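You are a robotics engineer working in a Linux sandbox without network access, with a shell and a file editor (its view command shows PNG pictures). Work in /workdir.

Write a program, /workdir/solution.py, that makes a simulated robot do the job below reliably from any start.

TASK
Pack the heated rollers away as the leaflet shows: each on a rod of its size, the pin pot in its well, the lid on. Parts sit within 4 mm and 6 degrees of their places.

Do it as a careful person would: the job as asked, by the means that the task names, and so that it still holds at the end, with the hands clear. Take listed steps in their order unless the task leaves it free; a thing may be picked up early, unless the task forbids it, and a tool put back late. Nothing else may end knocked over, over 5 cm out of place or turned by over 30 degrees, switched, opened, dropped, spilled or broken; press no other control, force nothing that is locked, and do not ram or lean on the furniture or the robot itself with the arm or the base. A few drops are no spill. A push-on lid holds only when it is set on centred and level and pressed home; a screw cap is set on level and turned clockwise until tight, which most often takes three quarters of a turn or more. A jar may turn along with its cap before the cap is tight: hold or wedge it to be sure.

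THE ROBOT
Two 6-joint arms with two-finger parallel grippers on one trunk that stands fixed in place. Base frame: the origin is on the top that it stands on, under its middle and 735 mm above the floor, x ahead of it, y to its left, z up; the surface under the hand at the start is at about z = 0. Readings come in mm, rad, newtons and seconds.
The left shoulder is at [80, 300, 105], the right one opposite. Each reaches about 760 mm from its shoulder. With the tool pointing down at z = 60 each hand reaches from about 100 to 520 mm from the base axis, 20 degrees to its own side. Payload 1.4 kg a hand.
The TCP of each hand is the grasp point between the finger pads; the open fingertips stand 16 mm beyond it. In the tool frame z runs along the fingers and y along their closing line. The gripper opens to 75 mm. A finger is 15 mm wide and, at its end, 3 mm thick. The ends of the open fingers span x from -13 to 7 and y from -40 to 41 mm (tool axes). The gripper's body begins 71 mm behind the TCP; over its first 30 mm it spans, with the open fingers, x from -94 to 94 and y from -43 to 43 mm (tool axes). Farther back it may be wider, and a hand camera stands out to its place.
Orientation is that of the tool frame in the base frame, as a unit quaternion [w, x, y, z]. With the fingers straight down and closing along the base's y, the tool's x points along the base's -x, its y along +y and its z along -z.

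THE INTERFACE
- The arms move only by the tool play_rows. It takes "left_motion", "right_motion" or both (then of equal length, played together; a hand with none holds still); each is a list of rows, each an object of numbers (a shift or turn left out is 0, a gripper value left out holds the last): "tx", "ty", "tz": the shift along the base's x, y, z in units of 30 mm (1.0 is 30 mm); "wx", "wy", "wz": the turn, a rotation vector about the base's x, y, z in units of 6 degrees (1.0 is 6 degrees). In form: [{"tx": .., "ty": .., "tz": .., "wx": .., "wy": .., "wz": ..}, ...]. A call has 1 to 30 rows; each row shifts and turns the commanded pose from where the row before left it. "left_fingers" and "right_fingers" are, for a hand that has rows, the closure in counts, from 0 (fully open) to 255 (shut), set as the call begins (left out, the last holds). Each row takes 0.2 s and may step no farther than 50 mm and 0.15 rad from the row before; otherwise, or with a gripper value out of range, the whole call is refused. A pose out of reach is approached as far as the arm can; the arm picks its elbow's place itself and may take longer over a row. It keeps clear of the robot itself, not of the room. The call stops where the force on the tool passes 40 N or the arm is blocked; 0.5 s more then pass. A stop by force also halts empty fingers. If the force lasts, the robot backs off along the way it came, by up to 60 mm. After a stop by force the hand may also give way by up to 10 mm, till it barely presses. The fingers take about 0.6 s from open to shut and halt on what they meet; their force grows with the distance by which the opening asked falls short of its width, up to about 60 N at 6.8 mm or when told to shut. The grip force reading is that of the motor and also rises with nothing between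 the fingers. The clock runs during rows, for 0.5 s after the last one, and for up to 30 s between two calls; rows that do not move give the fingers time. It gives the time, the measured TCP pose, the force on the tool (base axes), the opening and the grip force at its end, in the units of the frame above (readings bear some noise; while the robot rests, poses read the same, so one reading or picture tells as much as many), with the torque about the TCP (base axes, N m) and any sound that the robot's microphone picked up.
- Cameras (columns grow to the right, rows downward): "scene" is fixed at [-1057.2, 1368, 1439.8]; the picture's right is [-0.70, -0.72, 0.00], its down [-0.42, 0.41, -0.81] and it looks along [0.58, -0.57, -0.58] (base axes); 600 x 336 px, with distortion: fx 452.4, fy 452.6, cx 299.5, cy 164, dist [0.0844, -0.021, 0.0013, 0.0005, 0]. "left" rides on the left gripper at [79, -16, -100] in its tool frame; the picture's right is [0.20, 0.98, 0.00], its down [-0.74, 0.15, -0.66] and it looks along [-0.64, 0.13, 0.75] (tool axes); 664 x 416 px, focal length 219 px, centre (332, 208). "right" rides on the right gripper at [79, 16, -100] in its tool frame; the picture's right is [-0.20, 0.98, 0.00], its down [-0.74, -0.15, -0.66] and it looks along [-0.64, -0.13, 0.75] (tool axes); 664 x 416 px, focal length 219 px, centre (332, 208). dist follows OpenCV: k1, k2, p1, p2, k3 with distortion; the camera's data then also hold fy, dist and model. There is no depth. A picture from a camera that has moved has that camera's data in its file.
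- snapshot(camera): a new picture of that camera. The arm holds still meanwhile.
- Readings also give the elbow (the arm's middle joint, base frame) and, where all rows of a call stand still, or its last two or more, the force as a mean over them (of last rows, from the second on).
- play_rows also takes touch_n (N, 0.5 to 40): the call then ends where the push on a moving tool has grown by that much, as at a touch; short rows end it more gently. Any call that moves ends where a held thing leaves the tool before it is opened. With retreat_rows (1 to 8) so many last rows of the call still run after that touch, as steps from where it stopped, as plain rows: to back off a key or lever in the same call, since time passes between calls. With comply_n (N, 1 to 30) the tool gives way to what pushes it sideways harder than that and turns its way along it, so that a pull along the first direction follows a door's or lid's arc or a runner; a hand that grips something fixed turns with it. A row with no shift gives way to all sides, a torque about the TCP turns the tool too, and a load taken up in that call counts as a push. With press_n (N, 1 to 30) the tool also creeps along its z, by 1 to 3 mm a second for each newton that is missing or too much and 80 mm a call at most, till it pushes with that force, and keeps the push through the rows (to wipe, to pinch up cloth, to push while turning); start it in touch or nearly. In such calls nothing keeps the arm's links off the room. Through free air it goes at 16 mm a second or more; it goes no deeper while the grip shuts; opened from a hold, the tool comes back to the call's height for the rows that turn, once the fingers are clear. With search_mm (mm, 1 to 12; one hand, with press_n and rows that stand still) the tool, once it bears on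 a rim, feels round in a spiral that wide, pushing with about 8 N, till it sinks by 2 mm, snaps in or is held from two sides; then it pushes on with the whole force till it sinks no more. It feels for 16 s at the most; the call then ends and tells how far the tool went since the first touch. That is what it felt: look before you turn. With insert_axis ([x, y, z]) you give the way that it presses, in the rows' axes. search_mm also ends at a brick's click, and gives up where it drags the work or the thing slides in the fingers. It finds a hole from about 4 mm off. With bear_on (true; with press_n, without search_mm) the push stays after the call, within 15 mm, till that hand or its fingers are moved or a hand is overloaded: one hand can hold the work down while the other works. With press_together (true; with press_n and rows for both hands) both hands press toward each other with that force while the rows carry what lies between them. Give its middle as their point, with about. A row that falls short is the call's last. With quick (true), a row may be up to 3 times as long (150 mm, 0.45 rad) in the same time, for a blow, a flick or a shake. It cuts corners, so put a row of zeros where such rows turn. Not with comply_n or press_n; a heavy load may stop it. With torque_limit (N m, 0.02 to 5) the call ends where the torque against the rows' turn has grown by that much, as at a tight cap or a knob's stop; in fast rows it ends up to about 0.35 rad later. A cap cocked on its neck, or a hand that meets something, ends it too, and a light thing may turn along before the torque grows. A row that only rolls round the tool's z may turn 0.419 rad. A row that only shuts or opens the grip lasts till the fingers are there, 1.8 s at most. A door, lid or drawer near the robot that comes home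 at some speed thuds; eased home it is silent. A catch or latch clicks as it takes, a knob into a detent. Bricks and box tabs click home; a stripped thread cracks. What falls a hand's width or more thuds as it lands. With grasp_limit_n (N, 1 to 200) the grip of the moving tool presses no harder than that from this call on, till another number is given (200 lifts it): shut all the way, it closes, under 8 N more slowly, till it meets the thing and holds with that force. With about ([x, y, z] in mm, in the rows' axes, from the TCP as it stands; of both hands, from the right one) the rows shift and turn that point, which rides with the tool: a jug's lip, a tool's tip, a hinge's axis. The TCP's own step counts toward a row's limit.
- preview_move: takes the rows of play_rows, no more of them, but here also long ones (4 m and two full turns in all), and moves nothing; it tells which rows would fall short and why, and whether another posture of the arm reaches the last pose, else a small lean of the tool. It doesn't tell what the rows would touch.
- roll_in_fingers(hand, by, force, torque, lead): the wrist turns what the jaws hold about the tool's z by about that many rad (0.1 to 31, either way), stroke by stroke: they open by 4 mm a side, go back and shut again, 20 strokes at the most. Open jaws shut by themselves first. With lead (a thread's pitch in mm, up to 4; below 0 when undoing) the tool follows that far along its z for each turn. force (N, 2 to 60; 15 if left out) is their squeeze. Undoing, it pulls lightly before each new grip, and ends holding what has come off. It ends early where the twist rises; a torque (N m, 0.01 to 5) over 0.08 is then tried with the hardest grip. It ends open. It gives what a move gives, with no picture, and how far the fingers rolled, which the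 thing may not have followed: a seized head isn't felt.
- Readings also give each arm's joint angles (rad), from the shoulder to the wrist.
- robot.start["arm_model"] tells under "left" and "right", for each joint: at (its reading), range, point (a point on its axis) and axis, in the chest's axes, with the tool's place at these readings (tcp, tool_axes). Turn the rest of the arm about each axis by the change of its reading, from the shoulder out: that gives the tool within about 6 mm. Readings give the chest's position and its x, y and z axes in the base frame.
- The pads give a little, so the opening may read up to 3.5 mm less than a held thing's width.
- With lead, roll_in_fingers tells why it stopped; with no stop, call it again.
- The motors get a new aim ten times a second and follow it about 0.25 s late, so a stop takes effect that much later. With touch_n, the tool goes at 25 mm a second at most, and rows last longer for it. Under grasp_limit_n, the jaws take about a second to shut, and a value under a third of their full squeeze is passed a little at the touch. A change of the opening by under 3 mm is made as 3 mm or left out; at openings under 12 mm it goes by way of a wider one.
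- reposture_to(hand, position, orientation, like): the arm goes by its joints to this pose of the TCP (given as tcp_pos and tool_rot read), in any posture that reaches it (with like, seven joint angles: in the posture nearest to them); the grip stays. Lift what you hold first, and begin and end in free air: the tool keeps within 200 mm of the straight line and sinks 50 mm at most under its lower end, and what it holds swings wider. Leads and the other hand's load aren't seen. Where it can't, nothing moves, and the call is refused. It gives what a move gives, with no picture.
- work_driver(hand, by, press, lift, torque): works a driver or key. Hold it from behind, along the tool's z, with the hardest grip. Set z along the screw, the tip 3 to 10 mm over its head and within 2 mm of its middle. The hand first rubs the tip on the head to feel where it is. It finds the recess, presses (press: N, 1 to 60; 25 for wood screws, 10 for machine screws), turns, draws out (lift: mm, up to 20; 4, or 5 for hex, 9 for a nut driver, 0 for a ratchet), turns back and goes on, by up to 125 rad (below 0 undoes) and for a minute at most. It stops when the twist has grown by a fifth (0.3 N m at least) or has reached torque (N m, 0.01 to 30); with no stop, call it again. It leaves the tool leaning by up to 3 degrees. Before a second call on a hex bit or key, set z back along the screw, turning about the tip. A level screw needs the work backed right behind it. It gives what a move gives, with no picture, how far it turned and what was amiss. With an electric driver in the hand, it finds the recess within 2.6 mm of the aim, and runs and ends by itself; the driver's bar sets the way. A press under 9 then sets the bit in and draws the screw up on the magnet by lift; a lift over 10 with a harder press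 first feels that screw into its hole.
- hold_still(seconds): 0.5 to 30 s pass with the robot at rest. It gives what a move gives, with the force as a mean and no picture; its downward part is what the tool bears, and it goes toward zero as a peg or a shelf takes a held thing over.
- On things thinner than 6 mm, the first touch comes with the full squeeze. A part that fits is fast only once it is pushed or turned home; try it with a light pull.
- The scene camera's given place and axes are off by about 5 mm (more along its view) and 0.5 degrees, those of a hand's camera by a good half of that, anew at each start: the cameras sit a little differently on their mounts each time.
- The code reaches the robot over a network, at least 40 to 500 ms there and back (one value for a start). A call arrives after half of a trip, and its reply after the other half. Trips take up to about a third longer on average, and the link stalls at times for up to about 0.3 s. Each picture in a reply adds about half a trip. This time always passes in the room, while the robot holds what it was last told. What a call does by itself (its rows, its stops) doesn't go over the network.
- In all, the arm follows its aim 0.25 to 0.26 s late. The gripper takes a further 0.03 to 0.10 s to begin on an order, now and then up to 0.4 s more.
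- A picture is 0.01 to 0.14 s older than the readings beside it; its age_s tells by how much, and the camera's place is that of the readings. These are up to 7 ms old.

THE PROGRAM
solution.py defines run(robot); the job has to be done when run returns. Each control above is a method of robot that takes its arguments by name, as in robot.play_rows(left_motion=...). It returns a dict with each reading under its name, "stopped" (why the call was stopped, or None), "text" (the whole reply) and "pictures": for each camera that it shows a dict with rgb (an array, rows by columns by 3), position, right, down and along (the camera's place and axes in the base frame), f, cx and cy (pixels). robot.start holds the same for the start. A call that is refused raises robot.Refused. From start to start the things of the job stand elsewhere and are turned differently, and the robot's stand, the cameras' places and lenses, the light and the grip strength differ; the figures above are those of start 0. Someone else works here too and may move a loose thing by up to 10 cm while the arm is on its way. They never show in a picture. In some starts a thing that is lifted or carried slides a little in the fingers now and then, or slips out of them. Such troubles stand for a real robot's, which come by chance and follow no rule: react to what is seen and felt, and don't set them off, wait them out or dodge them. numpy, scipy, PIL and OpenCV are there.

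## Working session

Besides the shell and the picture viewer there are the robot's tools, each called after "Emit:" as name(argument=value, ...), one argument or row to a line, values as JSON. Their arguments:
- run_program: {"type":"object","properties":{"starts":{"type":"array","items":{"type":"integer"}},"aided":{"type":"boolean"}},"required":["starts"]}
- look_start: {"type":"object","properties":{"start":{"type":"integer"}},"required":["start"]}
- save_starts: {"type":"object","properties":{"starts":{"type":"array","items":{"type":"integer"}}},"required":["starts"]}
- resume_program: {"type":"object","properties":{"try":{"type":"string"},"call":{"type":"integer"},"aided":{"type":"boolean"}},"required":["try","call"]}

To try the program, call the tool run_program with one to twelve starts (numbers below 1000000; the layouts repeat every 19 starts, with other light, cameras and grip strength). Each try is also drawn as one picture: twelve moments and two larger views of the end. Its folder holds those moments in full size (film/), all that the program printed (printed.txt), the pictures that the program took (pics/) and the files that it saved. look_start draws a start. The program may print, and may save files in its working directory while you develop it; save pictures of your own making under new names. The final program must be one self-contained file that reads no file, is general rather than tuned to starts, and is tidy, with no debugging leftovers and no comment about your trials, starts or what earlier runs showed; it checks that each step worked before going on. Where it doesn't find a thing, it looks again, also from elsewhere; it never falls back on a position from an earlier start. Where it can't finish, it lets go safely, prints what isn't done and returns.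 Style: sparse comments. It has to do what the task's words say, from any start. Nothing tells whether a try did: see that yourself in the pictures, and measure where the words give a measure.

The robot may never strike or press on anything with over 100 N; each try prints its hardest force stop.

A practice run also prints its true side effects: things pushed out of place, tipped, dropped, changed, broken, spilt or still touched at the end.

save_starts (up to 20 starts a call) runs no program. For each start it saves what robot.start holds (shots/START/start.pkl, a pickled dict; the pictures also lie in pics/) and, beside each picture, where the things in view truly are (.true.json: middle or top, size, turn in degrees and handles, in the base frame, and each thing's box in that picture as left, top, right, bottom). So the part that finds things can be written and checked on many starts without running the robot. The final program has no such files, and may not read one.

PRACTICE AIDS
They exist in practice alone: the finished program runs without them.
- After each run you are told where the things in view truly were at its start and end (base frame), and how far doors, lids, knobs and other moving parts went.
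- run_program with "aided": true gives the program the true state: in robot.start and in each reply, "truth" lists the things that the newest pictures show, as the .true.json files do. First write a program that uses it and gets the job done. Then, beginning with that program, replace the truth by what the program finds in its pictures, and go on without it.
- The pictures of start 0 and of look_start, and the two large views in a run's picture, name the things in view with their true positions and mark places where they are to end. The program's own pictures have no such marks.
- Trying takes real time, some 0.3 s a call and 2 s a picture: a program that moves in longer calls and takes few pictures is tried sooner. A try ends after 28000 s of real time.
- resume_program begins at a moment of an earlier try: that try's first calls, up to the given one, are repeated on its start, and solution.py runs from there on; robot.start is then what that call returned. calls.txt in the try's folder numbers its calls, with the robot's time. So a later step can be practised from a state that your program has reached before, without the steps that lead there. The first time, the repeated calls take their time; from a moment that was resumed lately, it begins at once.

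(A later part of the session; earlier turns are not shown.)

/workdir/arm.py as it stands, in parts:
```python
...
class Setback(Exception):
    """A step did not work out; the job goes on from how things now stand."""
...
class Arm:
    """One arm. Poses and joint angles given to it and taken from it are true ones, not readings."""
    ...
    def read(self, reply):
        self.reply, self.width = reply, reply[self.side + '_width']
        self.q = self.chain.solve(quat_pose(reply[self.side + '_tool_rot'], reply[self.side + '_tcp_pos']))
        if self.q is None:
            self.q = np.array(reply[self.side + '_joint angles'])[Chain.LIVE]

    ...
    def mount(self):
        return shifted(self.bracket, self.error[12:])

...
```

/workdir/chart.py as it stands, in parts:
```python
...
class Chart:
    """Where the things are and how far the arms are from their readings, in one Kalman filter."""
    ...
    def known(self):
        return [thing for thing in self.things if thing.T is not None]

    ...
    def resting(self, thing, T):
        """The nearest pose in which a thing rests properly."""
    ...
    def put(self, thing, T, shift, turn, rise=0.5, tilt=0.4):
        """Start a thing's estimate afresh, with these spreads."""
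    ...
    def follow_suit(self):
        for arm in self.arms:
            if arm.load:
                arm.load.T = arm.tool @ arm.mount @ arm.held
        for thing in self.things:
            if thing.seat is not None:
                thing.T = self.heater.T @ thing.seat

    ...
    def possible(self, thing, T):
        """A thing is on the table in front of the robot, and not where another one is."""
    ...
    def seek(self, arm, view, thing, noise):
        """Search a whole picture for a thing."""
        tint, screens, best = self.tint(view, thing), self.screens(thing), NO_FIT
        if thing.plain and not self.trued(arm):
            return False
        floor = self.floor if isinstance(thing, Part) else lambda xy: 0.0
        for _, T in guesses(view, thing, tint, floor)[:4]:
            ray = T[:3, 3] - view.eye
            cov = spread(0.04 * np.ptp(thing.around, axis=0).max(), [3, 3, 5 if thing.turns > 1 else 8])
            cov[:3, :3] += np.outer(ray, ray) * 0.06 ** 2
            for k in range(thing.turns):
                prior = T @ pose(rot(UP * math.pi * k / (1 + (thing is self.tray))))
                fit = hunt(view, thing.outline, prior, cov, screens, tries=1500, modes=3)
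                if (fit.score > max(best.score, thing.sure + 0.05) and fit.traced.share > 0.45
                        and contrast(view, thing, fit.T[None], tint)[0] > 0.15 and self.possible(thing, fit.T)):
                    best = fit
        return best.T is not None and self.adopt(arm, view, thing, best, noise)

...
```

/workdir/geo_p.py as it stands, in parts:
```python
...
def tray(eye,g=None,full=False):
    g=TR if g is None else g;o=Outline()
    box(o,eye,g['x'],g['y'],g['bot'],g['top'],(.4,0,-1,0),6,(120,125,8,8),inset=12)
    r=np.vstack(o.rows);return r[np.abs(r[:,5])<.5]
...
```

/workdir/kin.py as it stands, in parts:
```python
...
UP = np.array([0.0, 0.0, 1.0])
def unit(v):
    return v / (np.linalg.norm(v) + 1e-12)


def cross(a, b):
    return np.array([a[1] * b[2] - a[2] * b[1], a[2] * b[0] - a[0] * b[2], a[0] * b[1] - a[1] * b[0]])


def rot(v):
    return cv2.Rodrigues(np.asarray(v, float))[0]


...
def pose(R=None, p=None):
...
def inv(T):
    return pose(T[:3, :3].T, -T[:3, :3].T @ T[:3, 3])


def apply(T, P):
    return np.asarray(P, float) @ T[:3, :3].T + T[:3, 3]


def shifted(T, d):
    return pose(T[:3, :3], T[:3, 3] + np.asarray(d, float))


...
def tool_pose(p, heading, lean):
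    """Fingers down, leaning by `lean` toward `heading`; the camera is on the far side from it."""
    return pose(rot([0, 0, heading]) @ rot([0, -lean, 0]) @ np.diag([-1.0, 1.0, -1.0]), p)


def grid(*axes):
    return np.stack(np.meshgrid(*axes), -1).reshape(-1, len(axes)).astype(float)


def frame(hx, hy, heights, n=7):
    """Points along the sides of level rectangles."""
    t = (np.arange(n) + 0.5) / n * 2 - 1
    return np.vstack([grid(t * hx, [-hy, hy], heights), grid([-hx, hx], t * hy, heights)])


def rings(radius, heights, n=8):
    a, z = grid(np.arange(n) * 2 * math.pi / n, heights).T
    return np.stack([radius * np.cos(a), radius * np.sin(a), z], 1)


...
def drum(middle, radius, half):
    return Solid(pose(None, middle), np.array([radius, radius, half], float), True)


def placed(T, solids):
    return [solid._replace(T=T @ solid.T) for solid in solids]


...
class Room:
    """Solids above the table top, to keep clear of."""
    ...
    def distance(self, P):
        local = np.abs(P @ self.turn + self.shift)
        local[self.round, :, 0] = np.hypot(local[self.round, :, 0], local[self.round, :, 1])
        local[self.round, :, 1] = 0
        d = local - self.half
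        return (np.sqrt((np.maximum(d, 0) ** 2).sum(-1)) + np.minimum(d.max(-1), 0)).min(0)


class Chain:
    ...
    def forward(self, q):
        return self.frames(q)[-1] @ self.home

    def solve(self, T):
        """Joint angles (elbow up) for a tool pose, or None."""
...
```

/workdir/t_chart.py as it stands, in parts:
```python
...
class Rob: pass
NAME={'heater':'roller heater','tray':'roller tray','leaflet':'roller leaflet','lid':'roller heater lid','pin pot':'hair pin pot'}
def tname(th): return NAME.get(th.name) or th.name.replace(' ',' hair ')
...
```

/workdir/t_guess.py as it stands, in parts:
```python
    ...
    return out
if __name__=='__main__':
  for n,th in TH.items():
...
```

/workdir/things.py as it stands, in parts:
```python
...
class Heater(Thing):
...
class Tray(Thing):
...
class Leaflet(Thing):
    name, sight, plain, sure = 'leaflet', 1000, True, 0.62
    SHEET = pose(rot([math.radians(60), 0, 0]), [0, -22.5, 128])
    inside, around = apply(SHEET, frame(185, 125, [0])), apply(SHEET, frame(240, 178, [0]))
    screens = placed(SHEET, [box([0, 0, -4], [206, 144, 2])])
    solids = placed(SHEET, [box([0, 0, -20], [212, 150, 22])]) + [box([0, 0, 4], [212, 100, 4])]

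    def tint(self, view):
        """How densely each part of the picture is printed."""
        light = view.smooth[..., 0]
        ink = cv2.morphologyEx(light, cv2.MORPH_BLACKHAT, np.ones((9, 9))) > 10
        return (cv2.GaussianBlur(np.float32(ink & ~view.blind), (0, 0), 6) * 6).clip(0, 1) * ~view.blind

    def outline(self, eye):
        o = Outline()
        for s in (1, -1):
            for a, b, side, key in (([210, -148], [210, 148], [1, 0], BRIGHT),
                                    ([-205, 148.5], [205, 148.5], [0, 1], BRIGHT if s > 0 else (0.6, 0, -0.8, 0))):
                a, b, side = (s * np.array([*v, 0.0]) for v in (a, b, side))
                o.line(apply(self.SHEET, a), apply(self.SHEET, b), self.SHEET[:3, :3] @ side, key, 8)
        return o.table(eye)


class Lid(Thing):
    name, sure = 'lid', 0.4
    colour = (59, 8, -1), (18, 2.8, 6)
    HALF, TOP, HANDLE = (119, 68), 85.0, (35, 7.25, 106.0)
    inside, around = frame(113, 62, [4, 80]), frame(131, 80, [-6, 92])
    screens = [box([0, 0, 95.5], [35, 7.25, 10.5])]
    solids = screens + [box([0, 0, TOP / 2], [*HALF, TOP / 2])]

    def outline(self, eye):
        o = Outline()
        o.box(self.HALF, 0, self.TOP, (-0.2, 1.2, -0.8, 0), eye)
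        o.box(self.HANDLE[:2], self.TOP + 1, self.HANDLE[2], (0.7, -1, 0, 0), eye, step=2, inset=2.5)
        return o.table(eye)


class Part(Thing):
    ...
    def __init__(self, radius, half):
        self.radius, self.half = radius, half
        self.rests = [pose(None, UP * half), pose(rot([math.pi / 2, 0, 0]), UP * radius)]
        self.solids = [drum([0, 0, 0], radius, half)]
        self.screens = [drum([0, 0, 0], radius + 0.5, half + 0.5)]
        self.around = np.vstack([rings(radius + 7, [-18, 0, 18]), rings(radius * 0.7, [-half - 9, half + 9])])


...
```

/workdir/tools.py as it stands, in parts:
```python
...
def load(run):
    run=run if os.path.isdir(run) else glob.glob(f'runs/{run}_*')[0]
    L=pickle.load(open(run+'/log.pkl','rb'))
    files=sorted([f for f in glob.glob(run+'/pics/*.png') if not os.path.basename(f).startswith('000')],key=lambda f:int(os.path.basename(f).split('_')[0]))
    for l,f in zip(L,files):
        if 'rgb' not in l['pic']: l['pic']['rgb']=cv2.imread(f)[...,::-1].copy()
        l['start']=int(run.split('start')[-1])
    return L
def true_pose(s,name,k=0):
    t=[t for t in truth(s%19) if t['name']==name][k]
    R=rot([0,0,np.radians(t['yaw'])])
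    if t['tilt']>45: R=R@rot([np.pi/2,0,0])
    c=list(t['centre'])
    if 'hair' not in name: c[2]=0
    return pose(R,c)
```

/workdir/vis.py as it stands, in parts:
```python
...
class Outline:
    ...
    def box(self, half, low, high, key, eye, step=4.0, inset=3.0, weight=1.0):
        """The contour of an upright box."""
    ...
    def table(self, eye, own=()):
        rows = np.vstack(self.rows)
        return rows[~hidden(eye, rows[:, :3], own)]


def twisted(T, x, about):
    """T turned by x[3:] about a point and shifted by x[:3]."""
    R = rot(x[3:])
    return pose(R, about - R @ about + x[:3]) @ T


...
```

```bash
cd /workdir; python - <<'E'
t=open('things.py').read()
t=t.replace("'leaflet', 1000, True, 0.62","'leaflet', 1000, True, 0.68")
t=t.replace("""    solids = screens + [box([0, 0, TOP / 2], [*HALF, TOP / 2])]
""","""    solids = screens + [box([0, 0, TOP / 2], [*HALF, TOP / 2])]
    skin = np.vstack([frame(*HALF, [0, 40, TOP], 15), grid([-119, 119], [-68, 68], [0, TOP])])
""")
t=t.replace("""        self.solids = [drum([0, 0, 0], radius, half)]
""","""        self.solids, self.skin = [drum([0, 0, 0], radius, half)], rings(radius, [-half, 0, half], 12)
""")
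open('things.py','w').write(t)
s=open('chart.py').read()
s=s.replace("max(best.score, thing.sure + 0.05)","max(best.score, thing.sure + 0.1)")
open('chart.py','w').write(s)
E
cat > plan.py <<'E'
from chart import *
#--

# ---------------------------------------------------------------- planning

SAFE_HEIGHT = 116.0
FIXTURES = [box([0, 0, -500], [3000, 3000, 500]), drum([15, 0, 500], 48, 500),
            drum([60, 300, 70], 62, 70), drum([60, -300, 70], 62, 70)]


def hand_spheres(width, camera):
    """Spheres (x, y, z, radius) in the tool frame that fill the gripper and its camera."""
    spheres = []
    for z in (13, 7, 0, -8, -17, -28, -40, -52):
        r = np.interp(z, [-52, -17, 0], [12, 3.5, 1.5])
        back = np.interp(z, [-52, -44, 9], [-55, -42, -6])
        for x in np.linspace(back + r, 7 - r, 3 if z > -20 else 4):
            spheres += [[x, s * (width / 2 + r), z, r] for s in (1, -1)]
    palm = grid(np.linspace(-83, -3, 6), np.linspace(-37, 37, 5), [-77, -100], [14])
    stalk = [[*(camera + s * np.array([-75, 0, -40])), 22 - 12 * s] for s in (0, 0.3, 0.6)]
    wrist = [[-44, 0, -135, 48], [-44, 0, -185, 48], [-44, 0, -235, 45]]
    return np.vstack([spheres, palm, stalk, wrist])


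class Body:
    """An arm with a given opening and load, as spheres."""

    def __init__(self, arm, width, load=None, grasp=None):
        self.arm, self.chain = arm, arm.chain
        self.hand = hand_spheres(width, arm.mount[:3, 3])
        if load:
            self.hand = np.vstack([self.hand, np.insert(apply(inv(grasp), load.skin), 3, 1.0, axis=1)])
        elbow, wrist = self.chain.point[2:4]
        self.forearm = elbow + np.outer(np.linspace(0, 1, 5), wrist - elbow)
        self.radii = np.concatenate([self.hand[:, 3], np.full(5, 45.0)])

    def points(self, q):
        frames = self.chain.frames(q)
        return np.vstack([apply(frames[-1] @ self.chain.home, self.hand[:, :3]), apply(frames[2], self.forearm)])

    def clearance(self, q, room):
        """Distance from the room's solids, and height above the table."""
        P = self.points(q)
        return (room.distance(P) - self.radii).min(), (P[:, 2] - self.radii).min()

    def cost(self, T, rises, room):
        """How awkward it is to come straight down onto a pose from these heights."""
        path = []
        for rise in rises:
            path.append(self.arm.solve(shifted(T, UP * rise), 0.07))
            if path[-1] is None:
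                return math.inf
        clear = math.inf
        for q in path:
            clear = min(clear, self.clearance(q, room)[0])
            if clear < 1.5:
                return math.inf
        slack = min(self.chain.slack(q - self.arm.bias) for q in path)
        return 0.15 / slack + 8 / clear + 0.3 * path[0][5] ** 2

    def route(self, goal, room):
        """Postures that lead to a goal clear of the room, and high where that is possible."""
        start, rng = self.arm.joints, np.random.default_rng(0)
        ends = np.minimum(self.clearance(start, room), self.clearance(goal, room))
        limits = np.minimum(ends - [1.5, 3], [15, SAFE_HEIGHT - 4])

        def free(a, b, limits):
            n = max(2, int(np.abs(b - a).max() / 0.035))
            shares = sorted((np.arange(n) + 0.5) / n, key=lambda s: abs(s - 0.5))
            return all((np.array(self.clearance(a + (b - a) * s, room)) >= limits).all() for s in shares)

        def raised(q):
            T = self.chain.forward(q)
            inward = unit((self.chain.base - T[:3, 3]) * [1, 1, 0])
            shift = UP * rng.uniform(10, 110) + inward * rng.uniform(-20, 120) + rng.normal(0, 15, 3)
            turn = cross(UP, inward) * rng.uniform(-0.2, 0.5)
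            return self.arm.solve(twisted(T, np.concatenate([shift, turn]), T[:3, 3]), 0.06)

        ways = [[]]
        for _ in range(60):
            ways += [[raised(start + (goal - start) * rng.uniform())], [raised(start), raised(goal)]]
        ways = [[start] + way + [goal] for way in ways if all(q is not None for q in way)]
        ways.sort(key=lambda way: np.abs(np.diff(way, axis=0) * [2, 2, 2, 1, 1, 0.5]).max(1).sum())
        for bounds in (limits, limits * [1, 0], np.minimum(limits, [5, 0])):
            for way in ways:
                if all(free(a, b, bounds) for a, b in zip(way, way[1:])):
                    return way[1:]
        raise Setback(f'no free way for the {self.arm.side} arm')


Move = namedtuple('Move', 'cost arm T seat', defaults=(None, None, None))
NO_MOVE = Move(math.inf)
SPINS = [pose(rot(UP * a)) for a in np.arange(24) * math.pi / 12]
FLIP = pose(np.diag([1.0, -1.0, -1.0]))


def cheapest(moves):
    return min(moves, key=lambda move: move.cost, default=NO_MOVE)


class Planner:
    """Chooses grasps and places. A grasp is the tool's pose in the frame of the thing held."""
    UPRIGHT_LEANS, LYING_LEANS = (22, 12, 30, 37), (62, 57, 67, -47)
    PICK_RISES, LID_LIFT = (0, 20, 45), SAFE_HEIGHT - 2

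    def __init__(self, chart):
        self.chart = chart

    def room(self, arm, *but):
        chart, solids = self.chart, list(FIXTURES)
        for thing in chart.known():
            if thing not in but and thing is not arm.load:
                solids += placed(thing.T, thing.solids)
        for other in chart.arms:
            if other is not arm:
                frames = other.chain.frames(other.joints)
                solids += placed(other.tool, [box([0, 0, -115], [97, 50, 130])])
                solids += [drum(apply(T, point), 55, 55) for T, point in zip(frames[1:4], other.chain.point[1:4])]
        return Room(solids)

    @staticmethod
    def grasp(part, lean):
        back = max(0, 20 - part.radius) if abs(lean) > 45 else 0
        return tool_pose(UP * (part.half - 13), 0, math.radians(lean)) @ pose(None, -UP * back)

    @staticmethod
    def opening(thing):
        return 2 * thing.radius + 20 if isinstance(thing, Part) else 44

    @staticmethod
    def entry(part, seat):
        """How far above its seat a part is clear of the rods and rollers."""
        return SAFE_HEIGHT - 4 - (seat[2, 3] - part.half)

    def pick(self, arm, part, T, lean, room):
        body, grasp = Body(arm, self.opening(part)), self.grasp(part, lean)
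        ends = [T] if isinstance(part, Pot) else [T, T @ FLIP]
        tools = [end @ spin @ grasp for end in ends for spin in SPINS]
        return cheapest(Move(body.cost(tool, self.PICK_RISES, room) + 3 * tool[2, 1] ** 2, arm, tool)
                        for tool in tools if tool[2, 2] < -0.65 and abs(tool[2, 1]) < 0.55)

    def place(self, arm, part, grasp, T, rises, room):
        body = Body(arm, 2 * part.radius + 8)
        return cheapest(Move(body.cost(T @ spin @ grasp, rises, room), arm, T @ spin @ grasp) for spin in SPINS)

    def insertion(self, arm, part, grasp, seats, room):
        moves = []
        for seat in seats:
            top = self.entry(part, seat)
            move = self.place(arm, part, grasp, self.chart.heater.T @ seat, (0, top, top / 2), room)
            moves.append(move._replace(seat=seat))
        return cheapest(moves)

    def spots(self, part, seats):
        """Free places for a part to stand on, the handiest first."""
        chart = self.chart
        xy = grid(np.arange(140, 441, 25), np.arange(-325, 326, 25))
        floor = chart.floor(xy)
        solids = FIXTURES[1:] + Tray.solids[:0]
        for thing in chart.known():
            if thing is not part:
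                solids += placed(thing.T, thing.solids[thing is chart.tray:])
        free = Room(solids).distance(np.column_stack([xy, floor + 8])) - part.radius
        detour = sum(np.linalg.norm(xy - T[:2, 3], axis=1) for T in (part.T, chart.heater.T @ seats[0]))
        cost = detour / 250 + 40 / np.maximum(free, 1)
        return [(cost[i], pose(None, [*xy[i], floor[i] + part.half])) for i in np.argsort(cost)
                if free[i] > 18 and floor[i] < Heater.PLATE]

    def onward(self, arm, part, grasp, seats, rooms, memo):
        """Where an arm best takes a part: onto a seat, or to a spot from where it can be put there."""
        direct = self.insertion(arm, part, grasp, seats, rooms[arm])
        tilt = math.degrees(math.acos(-grasp[2, 2]))
        direct = direct._replace(cost=direct.cost + ((tilt - 22) / 12) ** 2)
        if direct.cost < 4:
            return direct
        if not memo:
            ways = [(self.insertion(a, part, self.grasp(part, lean), seats, rooms[a]).cost + ((lean - 22) / 12) ** 2,
                     a, lean) for a in self.chart.arms for lean in self.UPRIGHT_LEANS]
            memo['ways'] = sorted((way for way in ways if way[0] < math.inf), key=lambda way: way[0])[:3]
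            memo['spots'] = self.spots(part, seats)
        relays = []
        for k, (cost, spot) in enumerate(memo['spots']):
            down = self.place(arm, part, grasp, spot, self.PICK_RISES, rooms[arm])
            if down.cost < math.inf:
                if k not in memo:
                    memo[k] = min((c + self.pick(a, part, spot, lean, rooms[a]).cost for c, a, lean in memo['ways']),
                                  default=math.inf)
                if memo[k] < math.inf:
                    relays.append(down._replace(cost=down.cost + memo[k] + cost))
            if len(relays) == 12:
                break
        return cheapest(relays + [direct])

    def fetch(self, part, seats):
        """The best way to pick a part up."""
        rooms, memo, best = {arm: self.room(arm, part) for arm in self.chart.arms}, {}, NO_MOVE
        leans = self.UPRIGHT_LEANS if abs(part.T[2, 2]) > 0.7 else self.LYING_LEANS
        picks = [(self.pick(arm, part, part.T, lean, rooms[arm]), lean) for arm in self.chart.arms for lean in leans]
        for move, lean in sorted(picks, key=lambda pick: pick[0].cost):
            if move.cost + 0.5 < best.cost:
                then = self.onward(move.arm, part, self.grasp(part, lean), seats, rooms, memo)
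                best = cheapest([best, move._replace(cost=move.cost + then.cost)])
        return best

    def deliver(self, arm, seats):
        part = arm.load
        rooms = {a: self.room(a, part) for a in self.chart.arms}
        grasp = arm.grasp if arm.grasp[2, 3] > 0 or isinstance(part, Pot) else FLIP @ arm.grasp
        return self.onward(arm, part, grasp, seats, rooms, {})

    def lid_place(self, arm, grasp, room):
        body, seat = Body(arm, 30), pose(None, UP * Heater.LEDGE)
        seats = [seat, seat @ SPINS[12]]
        rises = (0, self.LID_LIFT - Heater.LEDGE)
        tools = [self.chart.heater.T @ seat @ grasp for seat in seats]
        return cheapest(Move(body.cost(tool, rises, room), arm, tool, seat) for tool, seat in zip(tools, seats))

    def lid_fetch(self):
        lid, moves = self.chart.lid, []
        for arm in self.chart.arms:
            body, room = Body(arm, self.opening(lid)), self.room(arm, lid)
            for lean in range(-30, 41, 5):
                grasp = tool_pose(UP * (Lid.TOP + 18.5), 0, math.radians(lean))
                then = self.lid_place(arm, grasp, room).cost + ((lean - 10) / 15) ** 2
                for tool in (lid.T @ grasp, lid.T @ SPINS[12] @ grasp):
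                    moves.append(Move(body.cost(tool, (0, 45, self.LID_LIFT), room) + then, arm, tool))
        return cheapest(moves)
E
cat > t_plan.py <<'E'
from tools import *
from plan import *
import time,sys
np.set_printoptions(suppress=True,linewidth=220,precision=2)
class Rob: pass
NAME={'heater':'roller heater','tray':'roller tray','leaflet':'roller leaflet','lid':'roller heater lid','pin pot':'hair pin pot'}
def setup(s):
    r=Rob();r.start=start(s);arms=[Arm(r,'left'),Arm(r,'right')];ch=Chart(arms);n={}
    for th in ch.things:
        name=NAME.get(th.name) or th.name.replace(' ',' hair ');k=n[name]=n.get(name,-1)+1
        T=true_pose(s,name,k);ch.put(th,ch.resting(th,T) if ch.tray.T is not None else T,1,1)
    for a in arms:
        hd=a.sign*.5;a.q=a.chain.solve(tool_pose(a.chain.base*[1,1,0]+[230*np.cos(hd),230*np.sin(hd),200],hd,.3))
    return arms,ch,Planner(ch)
def desc(m):
    if m.arm is None: return 'NONE'
    z=m.T[:3,2];x=m.T[:3,0];lean=np.degrees(np.arctan2(-x[2],-z[2]))
    return '%s%.0f/%.1f'%(m.arm.side[0],lean,m.cost)
if __name__=='__main__':
  for s in map(int,sys.argv[1:]):
    arms,ch,pl=setup(s);t=time.time();out=[]
    for name,seats in [(k+' roller',[pose(None,[x,y,73]) for y in(31,-31)]) for k,(x,r) in Heater.RODS.items()]+[('pin pot',[pose(None,[81,0,69])])]:
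        for part in sorted([p for p in ch.parts if p.name==name],key=lambda p:-abs(p.T[2,2])):
            o=name[:3]+':'
            for hop in range(3):
                m=pl.fetch(part,seats);o+=desc(m)
                if m.arm is None: break
                a=m.arm;a.load=part;a.held=inv(m.T@a.mount)@part.T
                d=pl.deliver(a,seats);a.load=None;T=d.T@a.mount@a.held
                if d.seat is not None:
                    part.seat=d.seat;seats=[x for x in seats if x is not d.seat];ch.follow_suit();break
                part.T=T;o+='>(%d,%d)'%tuple(T[:2,3])
            out.append(o)
    print(s,' '.join(out),'lid',desc(pl.lid_fetch()),'%.0fs'%(time.time()-t))
E
python t_plan.py 0 1 2 3 4 5 6 7 8 9 & python t_plan.py 10 11 12 13 14 15 16 17 18 > /tmp/o2; wait; cat /tmp/o2
```

```text
0 lar:l30/2.0 lar:r-33/7.6>(165,100)l22/1.3 med:r30/5.5>(164,49)l22/1.5 med:l22/1.6 sma:r30/2.5 sma:r43/8.1>(190,24)l22/1.5 pin:r22/2.0 lid l-30/inf 19s
1 lar:l30/2.0 lar:r-33/7.7>(265,0)l22/1.4 med:r30/2.1 med:l22/1.5 sma:r22/1.8 sma:l43/8.0>(140,-50)l22/1.5 pin:r30/2.1 lid l25/2.7 16s
2 lar:l22/1.7 lar:r-33/7.9>(139,50)l22/1.5 med:r37/3.2 med:l22/1.4 sma:r30/2.2 sma:r43/7.7>(290,-50)l22/1.5 pin:l30/2.1 lid l25/2.5 17s
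3 lar:r22/1.5 lar:r-33/7.9>(390,25)r22/1.5 med:r22/1.7 med:l22/1.6 sma:r30/2.2 sma:r43/8.3>(240,-125)l22/1.6 pin:l30/2.3 lid l-30/inf 12s
4 lar:r22/1.7 lar:l43/7.7>(365,225)l22/1.4 med:r22/1.6 med:l22/1.6 sma:r22/1.5 sma:r43/7.9>(140,-100)l22/1.7 pin:r22/1.6 lid l25/3.1 10s
5 lar:r30/2.0 lar:r-33/7.2>(240,25)l22/1.3 med:r37/3.3 med:l22/1.6 sma:l37/3.7 sma:l43/7.8>(140,100)l22/1.5 pin:l37/3.2 lid l-30/inf 16s
6 lar:r22/1.7 lar:r-33/7.8>(265,-49)l22/1.5 med:r22/1.7 med:r30/2.3 sma:r22/1.6 sma:r-33/7.2>(265,-50)l22/1.5 pin:r30/2.1 lid l-30/inf 16s
7 lar:r30/2.1 lar:r-33/7.9>(190,24)l22/1.3 med:r22/1.6 med:r30/1.9 sma:r22/1.5 sma:r-33/7.3>(290,-225)r22/1.6 pin:r22/1.5 lid l-30/inf 12s
8 lar:r22/1.7 lar:r-33/8.2>(390,175)l22/1.4 med:r22/1.5 med:r22/1.6 sma:r22/1.4 sma:r-33/7.3>(290,-225)r22/1.5 pin:r22/1.5 lid l-30/inf 9s
9 lar:r22/1.5 lar:r-33/8.2>(265,175)l22/1.3 med:r22/1.6 med:r22/1.6 sma:r22/1.5 sma:r-33/7.2>(290,-200)r22/1.5 pin:r22/1.6 lid l35/5.9 7s
10 lar:l22/1.6 lar:r-33/7.5>(314,25)l22/1.4 med:r30/2.4 med:l22/1.5 sma:r30/2.0 sma:l43/7.7>(290,24)l22/1.5 pin:r30/2.1 lid l25/3.2 16s
11 lar:r22/1.5 lar:r-33/7.7>(390,-75)r22/1.3 med:r22/1.5 med:r22/1.4 sma:r22/1.5 sma:r-33/7.3>(340,-75)r22/1.5 pin:r22/1.6 lid l-30/inf 8s
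12 lar:r30/2.0 lar:r-33/7.9>(240,-25)l22/1.5 med:r22/1.8 med:l30/1.9 sma:r22/1.6 sma:r-33/7.6>(240,-25)l22/1.4 pin:r22/1.8 lid l25/3.7 16s
13 lar:r22/1.5 lar:r-33/8.2>(165,-75)l22/1.3 med:r22/1.5 med:r22/1.4 sma:r22/1.5 sma:r-33/7.5>(290,-275)r22/1.6 pin:r30/2.3 lid l-30/inf 10s
14 lar:r22/1.5 lar:r-33/7.9>(265,-75)l22/1.4 med:r22/1.6 med:r22/1.7 sma:r22/1.6 sma:r-33/7.2>(265,-74)l22/1.5 pin:r22/1.8 lid l35/5.6 11s
15 lar:l30/2.0 lar:r-33/7.6>(140,100)l22/1.4 med:r30/2.9 med:l22/1.6 sma:r22/1.8 sma:r43/7.7>(290,-125)l22/1.7 pin:r22/1.6 lid l-30/inf 14s
16 lar:l22/1.5 lar:r-33/7.7>(265,125)l22/1.4 med:l30/2.5 med:l22/1.4 sma:l22/1.9 sma:l43/7.4>(190,150)l22/1.6 pin:l22/1.7 lid l-30/inf 19s
17 lar:r22/1.5 lar:r-33/8.1>(415,100)l22/1.4 med:r22/1.5 med:r22/1.5 sma:r22/1.5 sma:r-33/7.3>(290,-225)r22/1.5 pin:r22/1.5 lid l-30/inf 6s
18 lar:r22/1.6 lar:r-33/7.5>(215,0)l22/1.5 med:r22/1.8 med:l30/1.9 sma:r30/2.2 sma:r-33/7.7>(215,25)l22/1.4 pin:r37/4.0 lid l-30/inf 18s
```

```bash
cd /workdir; cat > t_lid.py <<'E'
from t_plan import *
for s in range(19):
    arms,ch,pl=setup(s);a=arms[0];H=ch.heater.T;L=ch.lid.T
    out=[]
    for lean in range(-40,46,5):
        G=tool_pose(UP*103.5,0,math.radians(lean))
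        def top(T):
            best=-1
            for S in (SPINS[0],SPINS[12]):
                for h in range(0,125,5):
                    if a.solve(shifted(T@S@G,UP*h),.06) is None: break
                    best=max(best,h)
            return best
        out.append('%3d/%-3d'%(top(L),top(shifted(H,UP*36.5))))
    print('%2d'%s,' '.join(out))
print('  ',' '.join('%4d   '%l for l in range(-40,46,5)))
E
python t_lid.py | cut -c1-3,36-
```

```text
 0  75/40   70/35   65/35   55/25   50/20   50/25   55/30   60/30   65/35   70/35   70/40   75/40   75/35   75/35 
 1  -1/-1    0/-1   20/-1   40/-1   55/15   75/35   95/55  115/75  120/95  120/120 120/120 120/120 120/120 120/120
 2  -1/-1   -1/-1   -1/-1   20/-1   45/5    70/30   90/50  115/75  120/95  120/120 120/120 120/120 120/120 120/120
 3  -1/25    5/25   25/25   40/25   60/25   75/25   90/25  110/25  120/20  120/20  120/15  120/10  120/0   120/-1 
 4  -1/-1    0/-1   20/-1   40/-1   60/5    75/25   95/45  115/60  120/80  120/100 120/120 120/120 120/120 120/120
 5  90/30   85/25   75/25   50/20   60/15   70/15   80/20   90/20  100/25  110/20  120/20  120/20  120/15  120/10 
 6  85/-1   80/-1   75/-1   65/-1   60/-1   70/10   75/40   85/65   90/90  100/120 105/120 110/120 110/120 110/120
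 7  50/-1   50/-1   45/-1   45/-1   50/-1   55/-1   60/10   60/25   65/45   60/60   60/80   55/95   45/115  30/120
 8  65/-1   65/-1   65/-1   60/-1   60/-1   60/-1   65/10   65/30   65/50   65/65   60/80   55/100  50/115  40/120
 9 105/80   95/-1   85/-1   70/-1   60/0    65/15   75/30   85/45   95/60  105/75  115/90  120/105 120/120 120/120
10  -1/-1   10/-1   25/-1   40/5    60/20   75/40   95/55  115/70  120/90  120/105 120/120 120/120 120/120 120/120
11  -1/20    0/20   20/20   40/20   55/15   75/15   95/15  115/15  120/15  120/10  120/10  120/0   120/-1  120/-1 
12  -1/-1   -1/-1   10/-1   30/-1   45/-1   60/5    75/35   90/60  105/85  120/115 120/120 120/120 120/120 120/120
13  75/30   70/15   65/5    55/-1   55/-1   65/-1   75/-1   80/-1   85/0    90/10   95/25   95/40   95/50   90/65 
14  80/-1   70/-1   65/-1   45/-1   55/0    70/25   80/45   90/70   95/90  105/115 115/120 120/120 120/120 120/120
15  80/45   75/40   70/35   65/30   60/20   60/25   65/30   70/35   75/35   75/40   80/40   80/40   75/40   75/40 
16  65/-1   65/-1   65/-1   60/-1   60/10   60/35   60/55   65/80   65/100  60/120  60/120  55/120  50/120  45/120
17  55/-1   55/-1   55/-1   55/-1   55/0    55/25   60/50   60/75   55/100  55/120  50/120  40/120  30/120  20/120
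18  70/-1   65/-1   65/-1   65/-1   60/-1   60/10   65/30   65/50   65/70   65/90   60/105  55/120  50/120  40/120
    -20     -15     -10      -5       0       5      10      15      20      25      30      35      40      45   
```

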